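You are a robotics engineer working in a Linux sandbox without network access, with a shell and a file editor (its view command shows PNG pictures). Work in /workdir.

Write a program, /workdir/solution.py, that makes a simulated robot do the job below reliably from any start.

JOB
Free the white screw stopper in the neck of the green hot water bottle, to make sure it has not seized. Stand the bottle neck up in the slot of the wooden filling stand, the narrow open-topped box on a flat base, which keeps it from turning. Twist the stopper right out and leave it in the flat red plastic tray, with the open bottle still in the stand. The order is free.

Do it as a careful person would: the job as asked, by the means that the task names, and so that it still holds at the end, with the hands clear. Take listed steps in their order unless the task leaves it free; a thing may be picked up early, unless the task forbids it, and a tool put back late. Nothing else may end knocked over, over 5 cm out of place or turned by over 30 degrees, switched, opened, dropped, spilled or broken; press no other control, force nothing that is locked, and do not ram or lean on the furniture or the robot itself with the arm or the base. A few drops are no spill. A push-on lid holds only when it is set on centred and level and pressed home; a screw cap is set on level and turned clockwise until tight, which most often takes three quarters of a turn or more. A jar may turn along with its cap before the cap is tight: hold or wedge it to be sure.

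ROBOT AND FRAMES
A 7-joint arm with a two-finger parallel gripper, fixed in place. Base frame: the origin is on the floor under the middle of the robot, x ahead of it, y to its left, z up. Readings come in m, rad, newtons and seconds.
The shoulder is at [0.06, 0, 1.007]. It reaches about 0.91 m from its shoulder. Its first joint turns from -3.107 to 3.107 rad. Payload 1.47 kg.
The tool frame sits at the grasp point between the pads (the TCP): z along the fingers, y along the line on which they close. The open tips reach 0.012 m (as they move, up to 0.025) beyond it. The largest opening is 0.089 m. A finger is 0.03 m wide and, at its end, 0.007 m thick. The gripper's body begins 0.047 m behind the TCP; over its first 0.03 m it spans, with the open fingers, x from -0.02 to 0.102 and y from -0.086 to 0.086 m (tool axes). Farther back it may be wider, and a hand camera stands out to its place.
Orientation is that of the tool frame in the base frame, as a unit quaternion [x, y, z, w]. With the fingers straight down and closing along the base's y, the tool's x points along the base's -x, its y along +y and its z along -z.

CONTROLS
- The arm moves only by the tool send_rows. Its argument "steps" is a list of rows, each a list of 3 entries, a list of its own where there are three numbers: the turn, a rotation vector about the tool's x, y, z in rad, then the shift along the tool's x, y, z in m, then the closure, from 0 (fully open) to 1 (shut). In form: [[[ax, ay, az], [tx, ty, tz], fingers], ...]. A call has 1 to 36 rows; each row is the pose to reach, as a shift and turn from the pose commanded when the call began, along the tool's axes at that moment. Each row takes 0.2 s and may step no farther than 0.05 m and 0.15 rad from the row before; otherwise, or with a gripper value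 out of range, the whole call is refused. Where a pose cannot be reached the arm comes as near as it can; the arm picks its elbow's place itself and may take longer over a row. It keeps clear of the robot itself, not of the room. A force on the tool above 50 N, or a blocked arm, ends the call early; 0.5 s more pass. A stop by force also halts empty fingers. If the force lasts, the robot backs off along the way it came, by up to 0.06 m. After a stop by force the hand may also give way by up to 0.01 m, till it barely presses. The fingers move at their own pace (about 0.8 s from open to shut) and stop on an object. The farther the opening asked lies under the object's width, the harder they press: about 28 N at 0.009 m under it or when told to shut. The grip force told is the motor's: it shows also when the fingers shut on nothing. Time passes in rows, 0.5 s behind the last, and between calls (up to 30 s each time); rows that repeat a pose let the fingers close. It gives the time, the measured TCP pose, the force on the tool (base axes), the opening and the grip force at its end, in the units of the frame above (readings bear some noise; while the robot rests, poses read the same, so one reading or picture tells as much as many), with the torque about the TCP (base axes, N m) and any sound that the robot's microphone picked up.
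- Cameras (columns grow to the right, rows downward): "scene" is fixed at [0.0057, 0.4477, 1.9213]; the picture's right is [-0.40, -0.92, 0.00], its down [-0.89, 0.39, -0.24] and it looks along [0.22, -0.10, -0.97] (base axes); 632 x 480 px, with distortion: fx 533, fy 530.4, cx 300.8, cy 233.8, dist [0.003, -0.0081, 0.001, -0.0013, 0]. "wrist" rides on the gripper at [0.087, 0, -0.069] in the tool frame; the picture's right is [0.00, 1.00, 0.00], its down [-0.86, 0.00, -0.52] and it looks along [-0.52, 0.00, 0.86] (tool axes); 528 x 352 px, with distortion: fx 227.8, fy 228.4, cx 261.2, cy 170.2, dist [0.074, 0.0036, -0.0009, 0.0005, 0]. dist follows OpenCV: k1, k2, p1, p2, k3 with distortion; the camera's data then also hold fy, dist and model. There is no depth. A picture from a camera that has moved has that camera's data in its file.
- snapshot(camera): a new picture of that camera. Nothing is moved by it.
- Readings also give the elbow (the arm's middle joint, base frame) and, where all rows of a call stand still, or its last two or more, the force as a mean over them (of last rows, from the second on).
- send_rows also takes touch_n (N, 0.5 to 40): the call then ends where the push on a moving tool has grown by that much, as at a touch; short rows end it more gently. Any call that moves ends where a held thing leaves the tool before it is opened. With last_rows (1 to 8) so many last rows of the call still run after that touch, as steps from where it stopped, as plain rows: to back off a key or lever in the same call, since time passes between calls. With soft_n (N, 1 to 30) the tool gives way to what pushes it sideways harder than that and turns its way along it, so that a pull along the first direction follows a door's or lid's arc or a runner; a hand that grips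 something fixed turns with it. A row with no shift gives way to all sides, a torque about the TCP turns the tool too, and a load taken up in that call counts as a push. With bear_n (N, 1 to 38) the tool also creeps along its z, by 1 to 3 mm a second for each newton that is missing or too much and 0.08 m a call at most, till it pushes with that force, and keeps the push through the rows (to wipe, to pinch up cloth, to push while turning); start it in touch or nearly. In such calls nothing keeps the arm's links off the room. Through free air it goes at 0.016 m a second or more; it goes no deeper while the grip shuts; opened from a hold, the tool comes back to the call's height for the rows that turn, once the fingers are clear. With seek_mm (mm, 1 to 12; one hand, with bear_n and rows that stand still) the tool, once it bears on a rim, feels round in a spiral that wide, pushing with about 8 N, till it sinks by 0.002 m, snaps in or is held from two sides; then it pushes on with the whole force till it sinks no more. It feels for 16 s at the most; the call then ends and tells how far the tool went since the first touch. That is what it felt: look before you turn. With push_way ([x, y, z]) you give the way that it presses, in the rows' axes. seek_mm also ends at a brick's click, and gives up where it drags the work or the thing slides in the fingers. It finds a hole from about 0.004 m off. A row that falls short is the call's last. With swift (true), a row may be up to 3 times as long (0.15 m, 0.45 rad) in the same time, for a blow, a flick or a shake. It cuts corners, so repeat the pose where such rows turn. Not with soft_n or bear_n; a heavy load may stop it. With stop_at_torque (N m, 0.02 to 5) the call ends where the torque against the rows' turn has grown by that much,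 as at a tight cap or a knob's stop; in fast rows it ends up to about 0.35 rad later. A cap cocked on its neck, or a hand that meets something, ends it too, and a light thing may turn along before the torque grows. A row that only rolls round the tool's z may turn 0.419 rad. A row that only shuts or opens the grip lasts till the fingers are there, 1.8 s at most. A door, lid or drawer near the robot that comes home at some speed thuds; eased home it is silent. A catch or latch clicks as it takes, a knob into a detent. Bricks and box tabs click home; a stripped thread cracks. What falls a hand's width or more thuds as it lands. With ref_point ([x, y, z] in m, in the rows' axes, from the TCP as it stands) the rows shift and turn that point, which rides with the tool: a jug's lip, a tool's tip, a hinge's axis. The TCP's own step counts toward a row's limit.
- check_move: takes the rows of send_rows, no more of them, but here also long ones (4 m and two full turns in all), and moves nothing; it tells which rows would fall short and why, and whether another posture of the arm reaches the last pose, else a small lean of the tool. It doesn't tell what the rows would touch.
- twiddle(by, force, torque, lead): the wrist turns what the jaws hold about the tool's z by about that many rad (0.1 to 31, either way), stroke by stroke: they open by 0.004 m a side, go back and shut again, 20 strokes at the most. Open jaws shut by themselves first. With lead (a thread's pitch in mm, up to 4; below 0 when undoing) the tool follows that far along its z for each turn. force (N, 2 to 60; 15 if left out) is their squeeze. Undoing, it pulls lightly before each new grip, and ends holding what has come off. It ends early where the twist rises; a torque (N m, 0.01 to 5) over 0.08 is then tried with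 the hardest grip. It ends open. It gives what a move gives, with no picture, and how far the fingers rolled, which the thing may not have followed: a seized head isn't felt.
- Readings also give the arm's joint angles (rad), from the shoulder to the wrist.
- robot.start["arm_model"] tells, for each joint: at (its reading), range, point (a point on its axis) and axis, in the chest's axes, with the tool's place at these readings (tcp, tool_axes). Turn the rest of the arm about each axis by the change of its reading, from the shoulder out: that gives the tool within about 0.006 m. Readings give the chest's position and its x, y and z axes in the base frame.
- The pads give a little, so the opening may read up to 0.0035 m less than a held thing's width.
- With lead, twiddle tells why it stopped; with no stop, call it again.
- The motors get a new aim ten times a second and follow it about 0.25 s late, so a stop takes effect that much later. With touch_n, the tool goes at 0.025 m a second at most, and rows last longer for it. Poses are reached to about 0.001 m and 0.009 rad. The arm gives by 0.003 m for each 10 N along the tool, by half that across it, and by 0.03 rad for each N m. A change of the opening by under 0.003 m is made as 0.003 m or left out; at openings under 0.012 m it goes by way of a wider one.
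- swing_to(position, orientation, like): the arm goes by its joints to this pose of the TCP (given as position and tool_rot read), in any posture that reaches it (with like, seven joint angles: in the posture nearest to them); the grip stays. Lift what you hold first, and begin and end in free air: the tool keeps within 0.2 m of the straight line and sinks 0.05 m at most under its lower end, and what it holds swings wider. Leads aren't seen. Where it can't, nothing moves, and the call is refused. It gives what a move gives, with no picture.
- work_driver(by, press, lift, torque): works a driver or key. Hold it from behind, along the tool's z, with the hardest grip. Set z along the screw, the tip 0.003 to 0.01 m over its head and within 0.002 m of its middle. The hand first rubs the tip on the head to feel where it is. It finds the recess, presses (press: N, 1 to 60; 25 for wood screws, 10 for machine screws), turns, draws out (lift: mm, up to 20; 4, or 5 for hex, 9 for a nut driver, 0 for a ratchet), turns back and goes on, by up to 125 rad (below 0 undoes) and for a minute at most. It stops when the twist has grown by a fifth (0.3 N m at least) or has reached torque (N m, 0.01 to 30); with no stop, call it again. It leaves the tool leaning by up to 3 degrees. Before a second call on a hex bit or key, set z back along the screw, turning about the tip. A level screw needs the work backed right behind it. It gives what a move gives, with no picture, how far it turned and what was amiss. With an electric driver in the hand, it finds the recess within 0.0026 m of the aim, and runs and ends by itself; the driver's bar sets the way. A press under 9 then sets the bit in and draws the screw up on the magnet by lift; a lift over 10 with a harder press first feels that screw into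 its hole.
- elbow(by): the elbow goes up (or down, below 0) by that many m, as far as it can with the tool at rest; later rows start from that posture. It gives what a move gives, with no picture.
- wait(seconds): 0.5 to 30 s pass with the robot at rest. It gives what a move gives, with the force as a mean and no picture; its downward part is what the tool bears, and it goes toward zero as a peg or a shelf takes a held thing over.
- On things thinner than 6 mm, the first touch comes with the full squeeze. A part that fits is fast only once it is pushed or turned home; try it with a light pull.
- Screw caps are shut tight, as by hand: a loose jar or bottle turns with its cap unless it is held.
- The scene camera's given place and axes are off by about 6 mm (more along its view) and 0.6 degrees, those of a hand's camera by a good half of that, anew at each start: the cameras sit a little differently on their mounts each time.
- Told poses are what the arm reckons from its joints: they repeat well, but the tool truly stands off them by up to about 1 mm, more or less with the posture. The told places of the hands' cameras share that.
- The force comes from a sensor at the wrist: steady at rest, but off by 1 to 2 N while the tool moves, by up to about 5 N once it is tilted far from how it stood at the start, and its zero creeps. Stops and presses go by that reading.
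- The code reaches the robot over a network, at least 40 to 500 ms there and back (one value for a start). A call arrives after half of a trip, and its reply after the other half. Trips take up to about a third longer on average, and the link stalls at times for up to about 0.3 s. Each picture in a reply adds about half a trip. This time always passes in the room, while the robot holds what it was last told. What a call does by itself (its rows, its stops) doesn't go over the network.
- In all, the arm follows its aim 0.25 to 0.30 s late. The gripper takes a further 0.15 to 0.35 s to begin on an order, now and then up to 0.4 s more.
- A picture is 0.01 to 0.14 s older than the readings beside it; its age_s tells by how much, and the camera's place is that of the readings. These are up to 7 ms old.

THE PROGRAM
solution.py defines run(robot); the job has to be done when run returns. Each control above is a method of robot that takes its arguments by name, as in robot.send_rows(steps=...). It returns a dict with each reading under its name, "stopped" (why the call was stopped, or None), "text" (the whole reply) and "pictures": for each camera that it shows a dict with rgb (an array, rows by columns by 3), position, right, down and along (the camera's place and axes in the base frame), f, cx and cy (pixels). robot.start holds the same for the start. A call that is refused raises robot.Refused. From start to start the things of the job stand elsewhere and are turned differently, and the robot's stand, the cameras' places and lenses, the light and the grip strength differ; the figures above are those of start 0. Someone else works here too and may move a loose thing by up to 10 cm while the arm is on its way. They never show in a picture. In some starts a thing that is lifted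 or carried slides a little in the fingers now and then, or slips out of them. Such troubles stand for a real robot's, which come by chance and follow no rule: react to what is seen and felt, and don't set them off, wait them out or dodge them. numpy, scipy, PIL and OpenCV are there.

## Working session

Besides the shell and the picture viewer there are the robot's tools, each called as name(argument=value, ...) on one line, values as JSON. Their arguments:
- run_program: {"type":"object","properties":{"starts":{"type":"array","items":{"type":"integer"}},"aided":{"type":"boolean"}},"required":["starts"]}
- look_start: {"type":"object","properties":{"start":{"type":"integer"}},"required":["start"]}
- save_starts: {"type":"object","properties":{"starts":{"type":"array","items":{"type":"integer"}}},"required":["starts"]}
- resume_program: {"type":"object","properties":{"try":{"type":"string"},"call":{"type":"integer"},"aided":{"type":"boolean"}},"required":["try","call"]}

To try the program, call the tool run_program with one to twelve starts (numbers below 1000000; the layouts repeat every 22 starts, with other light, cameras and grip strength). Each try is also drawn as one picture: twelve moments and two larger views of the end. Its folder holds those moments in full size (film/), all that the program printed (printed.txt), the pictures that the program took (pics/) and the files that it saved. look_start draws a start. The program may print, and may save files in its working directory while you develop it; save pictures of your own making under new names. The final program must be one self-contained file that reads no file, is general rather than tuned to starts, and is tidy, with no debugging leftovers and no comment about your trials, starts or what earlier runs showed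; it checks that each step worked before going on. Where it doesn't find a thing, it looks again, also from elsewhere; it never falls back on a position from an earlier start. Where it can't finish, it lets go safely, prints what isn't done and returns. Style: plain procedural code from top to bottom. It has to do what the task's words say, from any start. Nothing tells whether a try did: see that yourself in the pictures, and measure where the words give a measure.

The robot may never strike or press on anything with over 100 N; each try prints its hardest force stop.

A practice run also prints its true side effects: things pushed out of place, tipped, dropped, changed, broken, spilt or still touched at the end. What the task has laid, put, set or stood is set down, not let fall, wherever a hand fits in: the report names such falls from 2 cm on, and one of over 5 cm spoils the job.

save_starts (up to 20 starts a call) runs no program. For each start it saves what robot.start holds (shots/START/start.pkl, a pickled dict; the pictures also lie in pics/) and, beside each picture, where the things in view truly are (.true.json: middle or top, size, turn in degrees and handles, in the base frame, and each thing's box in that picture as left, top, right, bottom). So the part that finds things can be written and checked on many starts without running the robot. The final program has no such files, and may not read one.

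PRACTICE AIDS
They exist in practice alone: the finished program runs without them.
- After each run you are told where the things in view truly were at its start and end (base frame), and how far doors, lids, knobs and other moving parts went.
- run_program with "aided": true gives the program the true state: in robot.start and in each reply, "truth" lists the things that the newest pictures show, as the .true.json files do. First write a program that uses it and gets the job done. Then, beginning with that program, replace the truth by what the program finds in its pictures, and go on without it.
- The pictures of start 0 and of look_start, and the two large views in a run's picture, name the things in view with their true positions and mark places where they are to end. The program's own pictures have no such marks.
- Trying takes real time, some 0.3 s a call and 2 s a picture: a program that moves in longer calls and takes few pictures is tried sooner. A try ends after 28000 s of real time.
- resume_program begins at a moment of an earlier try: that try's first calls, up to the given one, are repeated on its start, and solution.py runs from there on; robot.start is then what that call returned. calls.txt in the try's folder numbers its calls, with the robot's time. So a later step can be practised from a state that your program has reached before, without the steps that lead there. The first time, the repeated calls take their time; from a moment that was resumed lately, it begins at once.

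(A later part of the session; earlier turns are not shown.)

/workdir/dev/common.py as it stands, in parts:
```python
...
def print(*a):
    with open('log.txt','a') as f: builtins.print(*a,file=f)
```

View /tmp/m.png

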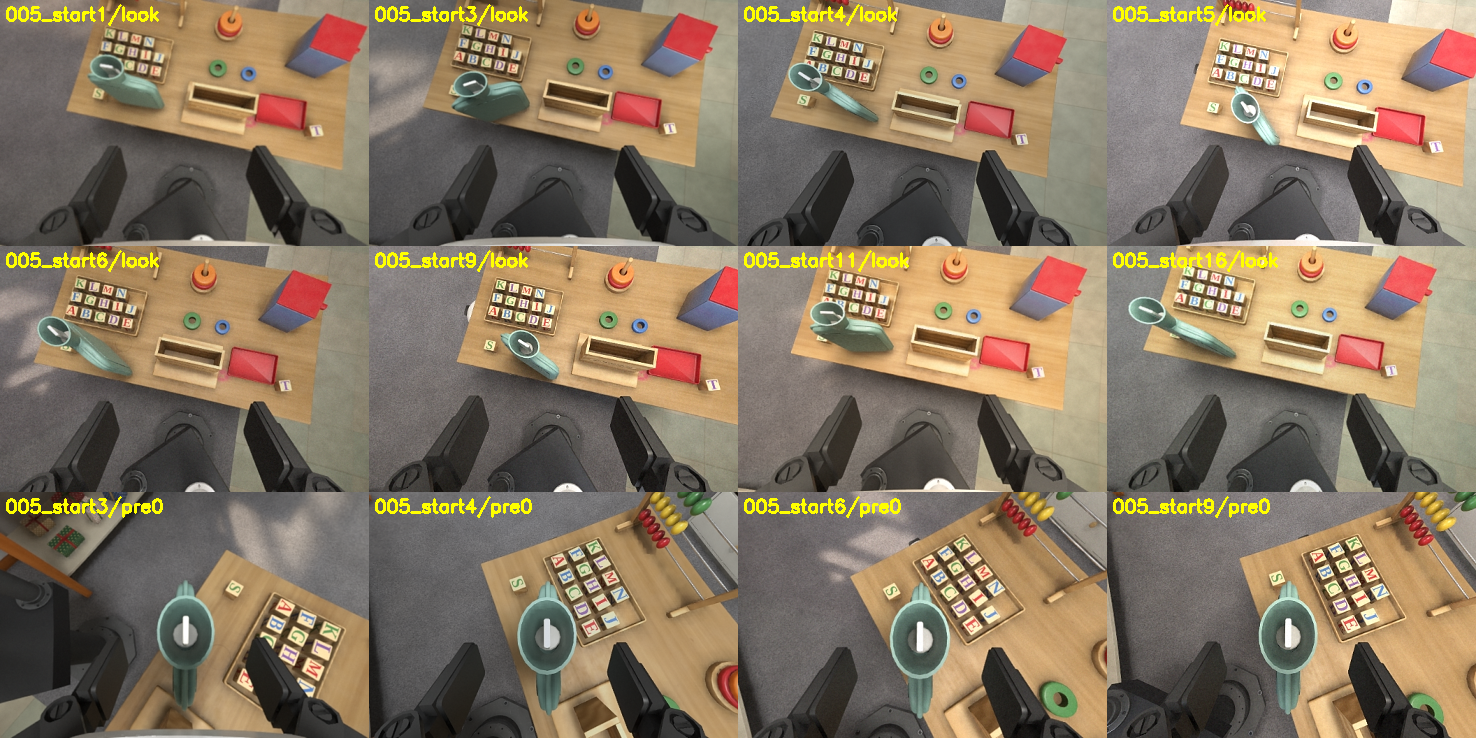

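```bash
cd /workdir; cat > /tmp/c.py <<'E'
import sys,pickle,numpy as np,cv2
from scipy.spatial.transform import Rotation as Rot
np.set_printoptions(precision=4,suppress=True,linewidth=200)
for s in range(4):
    d=pickle.load(open(f'shots/{s}/start.pkl','rb'));w=d['pictures']['wrist']
    R=Rot.from_quat(d['tool_rot']).as_matrix()
    print(R.T@(w['position']-d['position']),R.T@w['along'],R.T@w['right'],w['cx'],w['cy'],w['dist'])
ims=[]
for n,box in [('005_start4/at',(150,100,380,352)),('005_start3/over',(150,100,380,352)),('005_start9/tab',(190,100,340,264))]:
    im=pickle.load(open(f'runs/{n}.pkl','rb'))['pictures']['wrist']['rgb'][box[1]:box[3],box[0]:box[2],::-1]
    ims.append(cv2.resize(im,(460,504),interpolation=cv2.INTER_CUBIC))
cv2.imwrite('/tmp/m.png',np.hstack(ims))
E
python3 /tmp/c.py
```

```text
[ 0.0858 -0.0013 -0.0692] [-0.5185 -0.001   0.8551] [-0.0012  1.      0.0005] 261.2 170.2 [ 0.074   0.0036 -0.0009  0.0005  0.    ]
[ 0.0877  0.001  -0.0691] [-0.5172  0.0016  0.8559] [ 0.001   1.     -0.0013] 261.2 170.2 [ 0.074   0.0036 -0.0009  0.0005  0.    ]
[ 0.0876  0.0001 -0.0693] [-0.5171 -0.0012  0.8559] [-0.0002  1.      0.0013] 261.2 170.2 [ 0.074   0.0036 -0.0009  0.0005  0.    ]
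[ 0.0878 -0.0004 -0.0693] [-0.5173 -0.0007  0.8558] [-0.0018  1.     -0.0003] 261.2 170.2 [ 0.074   0.0036 -0.0009  0.0005  0.    ]
```

View /tmp/m.png

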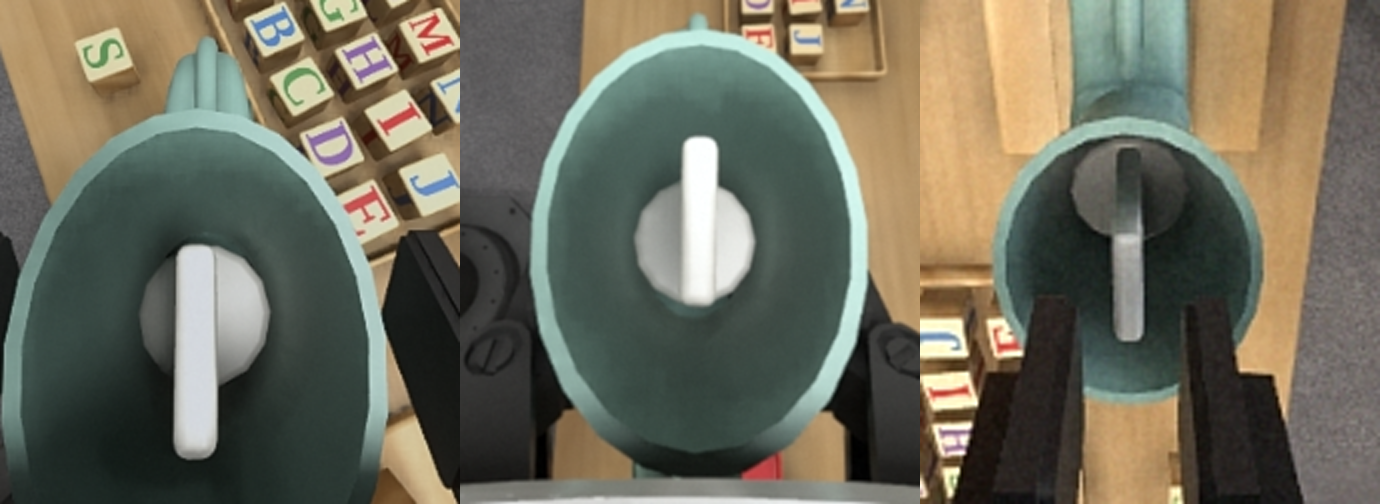

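```bash
cd /workdir; cat > dev/dims.py <<'E'
import sys,pickle,numpy as np,cv2,glob
from scipy.spatial.transform import Rotation as Rot
from scipy.ndimage import map_coordinates,gaussian_filter1d
from scipy.optimize import least_squares
np.set_printoptions(precision=4,suppress=True,linewidth=200)
def project(P,pic,c):
    A=np.c_[pic['right'],pic['down'],pic['along']]
    Q=(P-pic['position']-A@c[:3])@(A@Rot.from_rotvec(c[3:6]).as_matrix())
    x,y=Q[:,0]/Q[:,2],Q[:,1]/Q[:,2];k1,k2,p1,p2,k3=pic['dist'];r=x*x+y*y;g=1+r*(k1+r*(k2+r*k3))
    return np.c_[pic['f']*(x*g+2*p1*x*y+p2*(r+2*x*x))+pic['cx'],pic['fy']*(y*g+p1*(r+2*y*y)+2*p2*x*y)+pic['cy']]
def oval(a,b,z,s,n=48):
    t=(np.arange(n)+.5)*2*np.pi/n;N=np.c_[b*np.cos(t),a*np.sin(t),0*t]
    return np.c_[a*np.cos(t),b*np.sin(t),0*t+z],s*N/np.linalg.norm(N,axis=1)[:,None]
def rect(a,b,z,s,n,m,f=0.85,g=0.5):
    P=[];N=[]
    for k in(-1,1):
        for u in np.linspace(-f,f,n):P.append([u*a,k*b,z]);N.append([0,k*s,0])
        for u in np.linspace(-g,g,m):P.append([k*a,u*b,z]);N.append([k*s,0,0])
    return np.array(P),np.array(N,float)
def model(kind,d):
    if kind=='b':
        D=oval(d[6],d[6],d[7],1,32);k=abs(D[1][:,1])>0.45
        parts=[(*oval(d[0],d[1],.316,1),[0,0,1]),(*oval(d[2],d[3],.316,-1),[0,0,1]),(*rect(d[4],d[5],.3195,1,8,3,.7,.4),[1,0,0]),(D[0][k],D[1][k],[1,0,0])]
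    else: parts=[(*rect(d[8],d[9],.148,1,20,6),[.3,.4,.3]),(*rect(d[10],d[11],.148,-1,20,6),[.3,.4,.3])]
    return np.vstack([p[0] for p in parts]),np.vstack([p[1] for p in parts]),np.vstack([np.tile(p[2],(len(p[0]),1)) for p in parts])
def edges(pic,uv,n,mix,reach):
    s=np.arange(-reach-2,reach+2.01,.25);q=uv[:,None]+n[:,None]*s[None,:,None]
    pr=sum(map_coordinates(pic['rgb'][...,k].astype(float),[q[...,1],q[...,0]],order=3,mode='nearest')*mix[:,k,None] for k in range(3))
    g=-gaussian_filter1d(pr,2,order=1,axis=1)*4;i=np.argmax(g[:,8:-8],1)+8;j=np.arange(len(i))
    a,b,c=g[j,i-1],g[j,i],g[j,i+1];ok=(b>=a)&(b>=c)&(b>5)&(uv[:,1]<330)&(uv.min(1)>5)&(uv[:,0]<520)
    return uv+n*(s[i]+.25*np.clip((a-c)/(2*(a-2*b+c)-1e-9),-1,1))[:,None],ok
runs=sorted(glob.glob('runs/00[45]_*'));V=[]
for i,rn in enumerate(runs):
    for n in ['look','pre0','at']:
        r=pickle.load(open(f'{rn}/{n}.pkl','rb'))
        for t in r['truth']:
            k={'hot water bottle':'b','filling stand':'s'}.get(t['name'])
            if k and (k=='s')==(n=='look'):V.append((i,k,r['pictures']['wrist'],np.r_[t['centre'][:2],.72],Rot.from_euler('z',t['yaw'],degrees=True).as_matrix(),n))
x=np.r_[[.039,.031,.036,.028,.015,.0035,.0155,.285,.112,.033,.102,.023],np.zeros(6*len(runs))]
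for reach,use in [(7,['pre0']),(5,['pre0']),(3,['pre0']),(5,['pre0','at']),(3,['pre0','at','look']),(2,['pre0','at','look']),(2,['pre0','at','look'])]:
    O=[]
    for i,k,pic,p,R,n in V:
        if n not in use: continue
        P,N,mix=model(k,x);c=x[12+6*i:18+6*i];uv=project(P@R.T+p,pic,c);T=np.cross([0,0,1],N)
        t=project((P+T*1e-4)@R.T+p,pic,c)-uv;nn=np.c_[-t[:,1],t[:,0]];nn/=np.linalg.norm(nn,axis=1)[:,None]
        nn*=np.sign(((project((P+N*1e-4)@R.T+p,pic,c)-uv)*nn).sum(1))[:,None]
        e,ok=edges(pic,uv,nn,mix,reach);O.append((i,k,pic,p,R,e,nn,ok))
    x0=x.copy()
    def res(x):
        m={k:model(k,x)[0] for k in 'bs'}
        return np.concatenate([((project(m[k]@R.T+p,pic,x[12+6*i:18+6*i])-e)*nn).sum(1)[ok] for i,k,pic,p,R,e,nn,ok in O]+[x[12:]/np.tile([.004]*3+[.006]*3,len(runs)),(x[:12]-x0[:12])*30])
    f=least_squares(res,x,loss='soft_l1',f_scale=.4,x_scale=.001,max_nfev=12);x=f.x
    print(reach,x[:12],np.median(abs(f.fun)))
print(x[12:].reshape(-1,6))
E
time python3 dev/dims.py
```

```text
7 [0.0369 0.0287 0.0334 0.0259 0.0138 0.003  0.0146 0.2796 0.112  0.033  0.102  0.023 ] 0.2148125147288254
5 [0.0367 0.0284 0.0333 0.0257 0.0137 0.0029 0.0148 0.2783 0.112  0.033  0.102  0.023 ] 0.12318328522807448
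3 [0.0367 0.0284 0.0333 0.0257 0.0137 0.0029 0.0148 0.278  0.112  0.033  0.102  0.023 ] 0.11371848699765075
5 [0.0372 0.0288 0.0338 0.0261 0.0139 0.003  0.015  0.2779 0.112  0.033  0.102  0.023 ] 0.13900431139200828
3 [0.0372 0.0288 0.0338 0.0261 0.0139 0.003  0.0151 0.2778 0.112  0.033  0.102  0.023 ] 0.1335147781953757
2 [0.0372 0.0288 0.0338 0.0261 0.0139 0.003  0.0151 0.2778 0.112  0.033  0.102  0.023 ] 0.13459636475703302
2 [0.0372 0.0288 0.0338 0.0261 0.0139 0.003  0.0151 0.2778 0.112  0.033  0.102  0.023 ] 0.13420464184830666
[[ 0.0012 -0.0021 -0.006   0.0024 -0.0004  0.0009]
 [-0.0022  0.0039 -0.0034  0.0019 -0.0052  0.0051]
 [ 0.0055  0.0013 -0.0037  0.0005  0.0048 -0.0013]
 [ 0.0007 -0.0009 -0.0053 -0.0068  0.004   0.0048]
 [ 0.0013  0.0012 -0.0015 -0.0043  0.0055  0.0157]
 [-0.0019  0.0006  0.0057  0.0043  0.0004  0.008 ]
 [-0.0018  0.0033 -0.0046  0.0012 -0.0025 -0.0046]
 [ 0.0029 -0.001   0.0008  0.003   0.0043  0.0085]
 [ 0.0002  0.0022 -0.0023 -0.0047 -0.0009  0.0068]
 [ 0.0025 -0.0032  0.002   0.0006 -0.0021 -0.0008]
 [ 0.0017 -0.0016 -0.0046 -0.0022  0.0023  0.0037]
 [ 0.005  -0.001  -0.0012 -0.0048 -0.0048  0.0043]
 [ 0.0002 -0.0002  0.0001 -0.0031  0.0015 -0.0055]]
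real	0m6.819s
user	0m10.846s
sys	0m0.092s
```

```bash
cd /workdir; cat > dev/p1_vision.py <<'E'
"""Stand the hot water bottle in the filling stand, unscrew its stopper and set that in the red tray.

Things are found by fitting their outlines to the hand camera's pictures. A pose is a pair
(position, rotation matrix) in the base frame. A thing's origin is the middle of its top outline,
and its x axis runs along its long side.
"""
import cv2
import numpy as np
from scipy.ndimage import gaussian_filter1d, map_coordinates
from scipy.spatial.transform import Rotation

UP = np.array([0.0, 0.0, 1.0])

# The workplace (m).
TABLE_Z = 0.72
BOTTLE_HEIGHT = 0.316
STAND_HEIGHT = 0.148
SLOT_DEPTH = 0.130
TRAY_HEIGHT = 0.02
STOPPER_HEIGHT = 0.058
TAB_OVER_RIM = 0.0035

# The robot (m, rad).
SHOULDER = np.array([0.06, 0.0, 1.007])
HAND_LENGTH = 0.247
WRIST_OFFSET = 0.076
ARM_SPAN = 0.632
FULL_OPENING = 0.0887
CAMERA_PLACE = np.array([0.087, 0.0, -0.069])
CAMERA_AXES = np.array([[0.0, -0.8555, -0.5178], [1.0, 0.0, 0.0], [0.0, -0.5178, 0.8555]])
CAMERA_DOUBT = np.array([0.003] * 3 + [0.005] * 3)

# How far a fit may shift (m) and turn (rad) a thing, along and about the base's axes.
STANDING = np.array([0.05, 0.05, 1e-4, 1e-4, 1e-4, 0.5])
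UPRIGHT = np.array([0.05, 0.05, 0.02, 1e-4, 1e-4, 0.5])
LOOSE = np.array([0.05, 0.05, 0.05, 0.3, 0.3, 0.5])


# ---------------------------------------------------------------- geometry

def turn(vector):
    return Rotation.from_rotvec(vector).as_matrix()


def turn_vector(matrix):
    return Rotation.from_matrix(matrix).as_rotvec()


def wrap(angle, period=2 * np.pi):
    return (angle + period / 2) % period - period / 2


def unit(vectors):
    return vectors / np.maximum(np.linalg.norm(vectors, axis=-1, keepdims=True), 1e-12)


def level(yaw):
    return np.array([np.cos(yaw), np.sin(yaw), 0.0])


def yaw_of(axes):
    return np.arctan2(axes[1, 0], axes[0, 0])


def bearing(point):
    return np.arctan2(point[1] - SHOULDER[1], point[0] - SHOULDER[0])


def placed(points, pose):
    return np.asarray(points) @ pose[1].T + pose[0]


def gap(a, b):
    """Level distance between two points."""
    return float(np.hypot(a[0] - b[0], a[1] - b[1]))


# ---------------------------------------------------------------- what the things look like
# An outline has a row for each edge point: its place, and the normal from bright to dark.

def oval(a, b, z, side, count):
    t = (np.arange(count) + 0.5) * 2 * np.pi / count
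    normals = unit(np.c_[b * np.cos(t), a * np.sin(t), 0 * t])
    return np.c_[a * np.cos(t), b * np.sin(t), 0 * t + z, side * normals]


def oblong(a, b, z, side, along, across):
    rows = []
    for sign in (-1, 1):
        rows += [[u * a, sign * b, z, 0, sign * side, 0] for u in np.linspace(-0.8, 0.8, along)]
        rows += [[sign * a, u * b, z, sign * side, 0, 0] for u in np.linspace(-0.5, 0.5, across)]
    return np.array(rows)


def is_green(r, g, b):
    return (g > 1.05 * r) & (b > 0.85 * r) & (g > 0.9 * b)


def is_wood(r, g, b):
    return (r > 0.97 * g) & (r > 1.12 * b) & (g > 0.55 * r)


def is_red(r, g, b):
    return (r > 1.35 * g) & (b > 0.85 * g) & (r > 1.2 * b)


def is_pale(r, g, b):
    return np.minimum(np.minimum(r, g), b) > 0.7 * np.maximum(np.maximum(r, g), b)


RIM = np.vstack([oval(0.0372, 0.0288, 0, 1, 48), oval(0.0338, 0.0261, 0, -1, 48)])
TAB = oblong(0.0139, 0.003, TAB_OVER_RIM, 1, 10, 3)
DISC = np.array([row for row in oval(0.0151, 0.0151, -0.0382, 1, 32) if abs(row[4]) > 0.45])

# edges: fitted; top: searched for; tone: the RGB mix in which the edges show; patch: where the colour is.
MOUTH = dict(edges=RIM, top=RIM, tone=(0, 0, 1), colour=is_green, patch=oval(0.031, 0.024, 0, 1, 24))
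BOTTLE = dict(MOUTH, edges=np.vstack([RIM, TAB, DISC]), top=np.vstack([RIM, TAB]))
STOPPER = dict(edges=TAB, top=TAB, tone=(1, 0, 0), colour=is_pale, patch=oblong(0.01, 0.001, 0, 1, 5, 1))
WALLS = np.vstack([oblong(0.112, 0.033, 0, 1, 24, 8), oblong(0.102, 0.023, 0, -1, 24, 8)])
STAND = dict(edges=WALLS, top=WALLS, tone=(0.3, 0.4, 0.3), colour=is_wood, patch=oblong(0.107, 0.028, 0, 1, 9, 3))
LIP = oblong(0.09, 0.06, 0, 1, 20, 16)
TRAY = dict(edges=LIP, top=LIP, tone=(1, -1.5, 0.5), colour=is_red, patch=oblong(0.078, 0.048, 0, 1, 9, 5))


# ---------------------------------------------------------------- seeing

def project(points, picture, mount):
    """Pixels of base-frame points. mount is the hand camera's shift and turn off its told place."""
    axes = np.c_[picture["right"], picture["down"], picture["along"]]
    local = ((points - picture["position"]) @ axes - mount[:3]) @ turn(mount[3:])
    depth = np.maximum(local[..., 2], 1e-3)
    x, y = np.clip(local[..., 0] / depth, -3, 3), np.clip(local[..., 1] / depth, -3, 3)
    k1, k2, p1, p2, k3 = picture["dist"]
    r2 = x * x + y * y
    gain = 1 + r2 * (k1 + r2 * (k2 + r2 * k3))
    u = x * gain + 2 * p1 * x * y + p2 * (r2 + 2 * x * x)
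    v = y * gain + p1 * (r2 + 2 * y * y) + 2 * p2 * x * y
    return np.stack([picture["f"] * u + picture["cx"], picture["fy"] * v + picture["cy"]], axis=-1)


def tool_pose(picture):
    """Where the tool was when the hand camera took this picture."""
    axes = np.c_[picture["right"], picture["down"], picture["along"]] @ CAMERA_AXES.T
    return picture["position"] - axes @ CAMERA_PLACE, turn(turn_vector(axes))


def hide(picture, points, mount):
    """Marks what lies behind the hull of these points as not to be seen."""
    hull = cv2.convexHull(np.round(project(points, picture, mount)).astype(np.int32))
    cv2.fillConvexPoly(picture["clear"], hull, 0)


def hide_fingers(picture, opening, mount):
    for side in (-1, 1):
        corners = [[x, side * (opening / 2 + y), z] for x in (-0.018, 0.018)
                   for y, z in ((-0.003, 0.026), (0.011, 0.026), (-0.003, -0.06), (0.04, -0.06))]
        hide(picture, placed(corners, tool_pose(picture)), mount)


def plan_view(picture, mount, centre, half, cell):
    """The picture laid onto the level square around centre, and where that shows anything."""
    ticks = np.arange(-round(half / cell), round(half / cell) + 1) * cell
    x, y = np.meshgrid(ticks, ticks)
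    pixels = project(np.dstack([x, y, 0 * x]) + centre, picture, mount).astype(np.float32)
    rgb = cv2.remap(picture["rgb"].astype(np.float32), pixels, None, cv2.INTER_LINEAR,
                    borderMode=cv2.BORDER_REPLICATE)
    return rgb, cv2.remap(picture["clear"], pixels, None, cv2.INTER_NEAREST) > 0


def stamp(points, values, cell, radius):
    """A square template that holds the values at the points."""
    template = np.zeros((2 * radius + 1, 2 * radius + 1, values.shape[1]), np.float32)
    spots = points[:, :2] / cell + radius
    for corner in ((0, 0), (0, 1), (1, 0), (1, 1)):
        index = np.floor(spots).astype(int) + corner
        share = np.prod(1 - np.abs(spots - index), axis=1)
        np.add.at(template, (index[:, 1], index[:, 0]), values * share[:, None] / len(points))
    return template


def search(picture, mount, thing, centre, half, cell, yaws=np.radians(np.arange(0, 180, 4))):
    """The best match for a level thing at centre's height and within half of it: (score, pose)."""
    radius = int(np.linalg.norm(thing["top"][:, :2], axis=1).max() / cell) + 2
    rgb, shown = plan_view(picture, mount, centre, half + radius * cell, cell)
    tone = cv2.GaussianBlur(rgb @ np.float32(thing["tone"]), (0, 0), 0.8)
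    fall = -np.dstack(np.gradient(tone)[::-1]) * shown[..., None]
    fall = np.float32(fall / (np.linalg.norm(fall, axis=2, keepdims=True) + 3))
    coloured = np.float32(thing["colour"](*np.moveaxis(rgb, 2, 0)) | ~shown)
    best = (-np.inf, None)
    for yaw in yaws:
        axes = turn(UP * yaw)
        edges = stamp(thing["top"][:, :3] @ axes.T, (thing["top"][:, 3:] @ axes.T)[:, :2], cell, radius)
        patch = stamp(thing["patch"][:, :3] @ axes.T, np.ones((len(thing["patch"]), 1)), cell, radius)
        scores = cv2.matchTemplate(fall, edges, cv2.TM_CCORR) * cv2.matchTemplate(coloured, patch, cv2.TM_CCORR)
        _, score, _, spot = cv2.minMaxLoc(scores)
        if score > best[0]:
            best = (score, (centre + np.r_[(np.array(spot) - len(scores) // 2) * cell, 0], axes))
    return best


def trace(picture, mount, thing, pose, reach):
    """Edges within reach pixels of the outline: (outline points, pixels, normals, count in view)."""
    points, normals = thing["edges"][:, :3], thing["edges"][:, 3:]
    pixels = project(placed(points, pose), picture, mount)
    along = project(placed(points + 1e-4 * np.cross(UP, normals), pose), picture, mount) - pixels
    outward = project(placed(points + 1e-4 * normals, pose), picture, mount) - pixels
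    across = unit(along[:, ::-1] * [-1, 1])
    across *= np.sign(np.sum(across * outward, axis=1))[:, None]
    steps = np.arange(-reach - 2, reach + 2.01, 0.25)
    samples = np.moveaxis(pixels[:, None] + across[:, None] * steps[:, None], 2, 0)[::-1]
    tone = map_coordinates(picture["rgb"] @ np.array(thing["tone"], float), samples, mode="nearest")
    in_view = map_coordinates(picture["clear"], samples, order=0).all(axis=1)
    fall = -4 * gaussian_filter1d(tone, 2, order=1, axis=1)
    peak = np.argmax(fall[:, 8:-8], axis=1) + 8
    before, at, after = (fall[np.arange(len(peak)), peak + k] for k in (-1, 0, 1))
    found = in_view & (at > before) & (at > after) & (at > 3)
    shift = steps[peak] + 0.125 * (before - after) / np.minimum(before - 2 * at + after, -1e-9)
    return points[found], (pixels + across * shift[:, None])[found], across[found], in_view.sum()


def adjusted(pose, change):
    return pose[0] + change[:3], turn(change[3:6]) @ pose[1]


def misfit(unknowns, pose, pictures, traces):
    """Pixel errors. The unknowns: change of pose, camera mount, and a small shift for each picture."""
    errors = []
    for k, (picture, (points, pixels, across, _)) in enumerate(zip(pictures, traces)):
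        points = placed(points, adjusted(pose, unknowns)) + unknowns[12 + 3 * k:15 + 3 * k]
        errors.append(np.sum((project(points, picture, unknowns[6:12]) - pixels) * across, axis=1))
    return np.concatenate(errors)


def fit(eye, thing, pictures, guesses, freedom, reach=3):
    """Fits one pose to the pictures, from a guess for each: (share of the outline that fits, pose).

    Several pictures that agree also tell how the camera sits on the hand; eye keeps that.
    """
    pose = guesses[-1]
    start = np.r_[np.zeros(6), eye["mount"], np.zeros(3 * len(pictures))]
    prior = np.diag(np.r_[freedom, np.ones(6), np.full(3 * len(pictures), 4e-4)] ** -2.0)
    prior[6:12, 6:12] = eye["certainty"]
    count = len(start) if len(pictures) > 1 else 6
    unknowns = start.copy()
    for width in (reach, reach, 2, 1.5):
        traces = [trace(picture, unknowns[6:12], thing, guess, width) for picture, guess in zip(pictures, guesses)]
        if min(len(found[0]) for found in traces) < 8:
            return 0.0, pose
        for _ in range(5):
            errors = misfit(unknowns, pose, pictures, traces)
            slopes = np.array([misfit(unknowns + nudge, pose, pictures, traces) - errors
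                               for nudge in 1e-6 * np.eye(len(start))[:count]]) / 1e-6
            weights = 1 / (max(0.4, 1.5 * np.median(np.abs(errors))) ** 2 + errors ** 2)
            stiffness = (slopes * weights) @ slopes.T + prior[:count, :count]
            unknowns[:count] -= np.linalg.solve(
                stiffness, slopes @ (weights * errors) + (prior @ (unknowns - start))[:count])
        guesses = [adjusted(pose, unknowns)] * len(pictures)
    in_view = sum(max(found[3], 0.6 * len(thing["edges"])) for found in traces)
    share = np.sum(np.abs(misfit(unknowns, pose, pictures, traces)) < 1) / in_view
    if len(pictures) > 1:
        if (unknowns - start) @ prior @ (unknowns - start) > 45:
            return 0.0, pose
        if share > 0.6:
            eye.update(mount=unknowns[6:12], certainty=np.linalg.inv(np.linalg.inv(stiffness)[6:12, 6:12]))
    return share, guesses[-1]
E
cat > /tmp/t1.py <<'E'
import sys,pickle,glob,time;sys.path.insert(0,'dev')
from p1_vision import *
np.set_printoptions(precision=1,suppress=True,linewidth=200)
def load(f):
    r=pickle.load(open(f,'rb'));p=r['pictures']['wrist'];p['clear']=np.ones(p['rgb'].shape[:2],np.uint8);return p,{t['name']:t for t in r['truth']}
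for rn in sorted(glob.glob('runs/005_*')):
    eye=dict(mount=np.zeros(6),certainty=np.diag(CAMERA_DOUBT**-2.))
    pic,T=load(rn+'/look.pkl');hide_fingers(pic,.0887,eye['mount']);out=[];t0=time.time()
    T={**load(rn+'/end.pkl')[1],**T}
    for nm,th,h in [('hot water bottle',BOTTLE,BOTTLE_HEIGHT),('filling stand',STAND,STAND_HEIGHT),('finished plaques tray',TRAY,TRAY_HEIGHT)]:
        c=np.r_[pic['position'][:2],TABLE_Z+h];d=pic['position'][2]-c[2]
        s,p=search(pic,eye['mount'],th,c,d*1.3,d/200)
        q,p=fit(eye,th,[pic],[p],STANDING);t=T[nm]
        p2=dict(pic,clear=pic['clear'].copy());hide(p2,placed(th['top'][:,:3]*1.2,p),eye['mount'])
        s2,pp=search(p2,eye['mount'],th,c,d*1.3,d/200);q2,_=fit(eye,th,[p2],[pp],STANDING)
        out.append(f"{s:.2f} {q:.2f} ({s2:.2f} {q2:.2f}) {(p[0][:2]-t['centre'][:2])*1000} {np.degrees(wrap(yaw_of(p[1])-np.radians(t['yaw']),np.pi)):.1f}")
    print(rn[-7:],' | '.join(out),round(time.time()-t0,1))
E
python3 /tmp/t1.py
```

```text
_start1 0.70 0.83 (0.09 0.15) [ 3.  -0.6] 0.6 | 0.87 0.96 (0.32 0.30) [2.2 2.9] 0.4 | 0.90 1.00 (0.59 0.50) [1.8 1.5] 0.4 9.0
start10 0.59 0.90 (0.10 0.25) [-4.5  2.1] -0.8 | 0.87 1.00 (0.33 0.28) [-5.9  4.8] 0.2 | 0.89 1.00 (0.56 0.49) [-7.8  5.7] 0.5 8.6
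start11 0.64 0.86 (0.11 0.41) [-1.6 -0.3] -0.1 | 0.90 0.99 (0.33 0.45) [-1.7  5.4] 0.5 | 0.91 1.00 (0.56 0.47) [-2.   8.9] 0.4 8.5
start16 0.77 0.88 (0.11 0.38) [-4.5  4. ] 1.1 | 0.83 1.00 (0.36 0.50) [-2.9  7.8] 0.5 | 0.91 1.00 (0.57 0.68) [-4.5 10. ] 0.3 8.5
_start2 0.58 0.86 (0.09 0.00) [-1.1  1.8] 0.9 | 0.90 1.00 (0.33 0.40) [ 2.1 -0.9] 0.4 | 0.89 0.99 (0.60 0.56) [ 4.7 -1.1] 0.1 8.9
_start3 0.70 0.84 (0.13 0.39) [ 6.3 -2. ] 0.3 | 0.89 1.00 (0.36 0.41) [ 3.8 -0.5] -0.0 | 0.90 1.00 (0.58 0.49) [ 2.4 -0.4] -0.2 9.0
_start4 0.70 0.90 (0.10 0.26) [-4.4  2.3] 0.8 | 0.83 0.97 (0.29 0.45) [-4.6  2.1] 0.1 | 0.77 1.00 (0.57 0.56) [-6.  4.] 0.1 9.1
_start5 0.70 0.97 (0.08 0.37) [2.8 3.4] 0.4 | 0.58 0.95 (0.29 0.48) [2.7 4.8] 0.2 | 0.88 0.78 (0.56 0.65) [ 8.8 -1.4] -0.2 8.9
_start6 0.66 0.90 (0.12 0.27) [-3.3 -2.6] -0.6 | 0.83 0.97 (0.28 0.38) [-2.8 -2.9] 0.2 | 0.78 1.00 (0.57 0.61) [-2.3 -2.2] -0.0 9.1
_start7 0.64 0.90 (0.09 0.25) [-1.3 -0.5] -0.2 | 0.87 0.95 (0.30 0.41) [-2.2  2.8] 0.0 | 0.85 0.78 (0.53 0.53) [ 1.7 -3.1] -0.0 8.7
_start8 0.78 0.95 (0.14 0.18) [-2.1 -0.9] 0.3 | 0.84 1.00 (0.32 0.10) [-1.1 -0.1] 0.2 | 0.88 0.78 (0.57 0.56) [-1.2 -2.3] 0.1 8.6
_start9 0.82 0.99 (0.09 0.24) [-2.2  1.9] -0.2 | 0.89 0.98 (0.30 0.59) [-3.6  1.9] -0.2 | 0.59 0.79 (0.46 0.83) [-7.8  3.2] -0.2 8.9
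```

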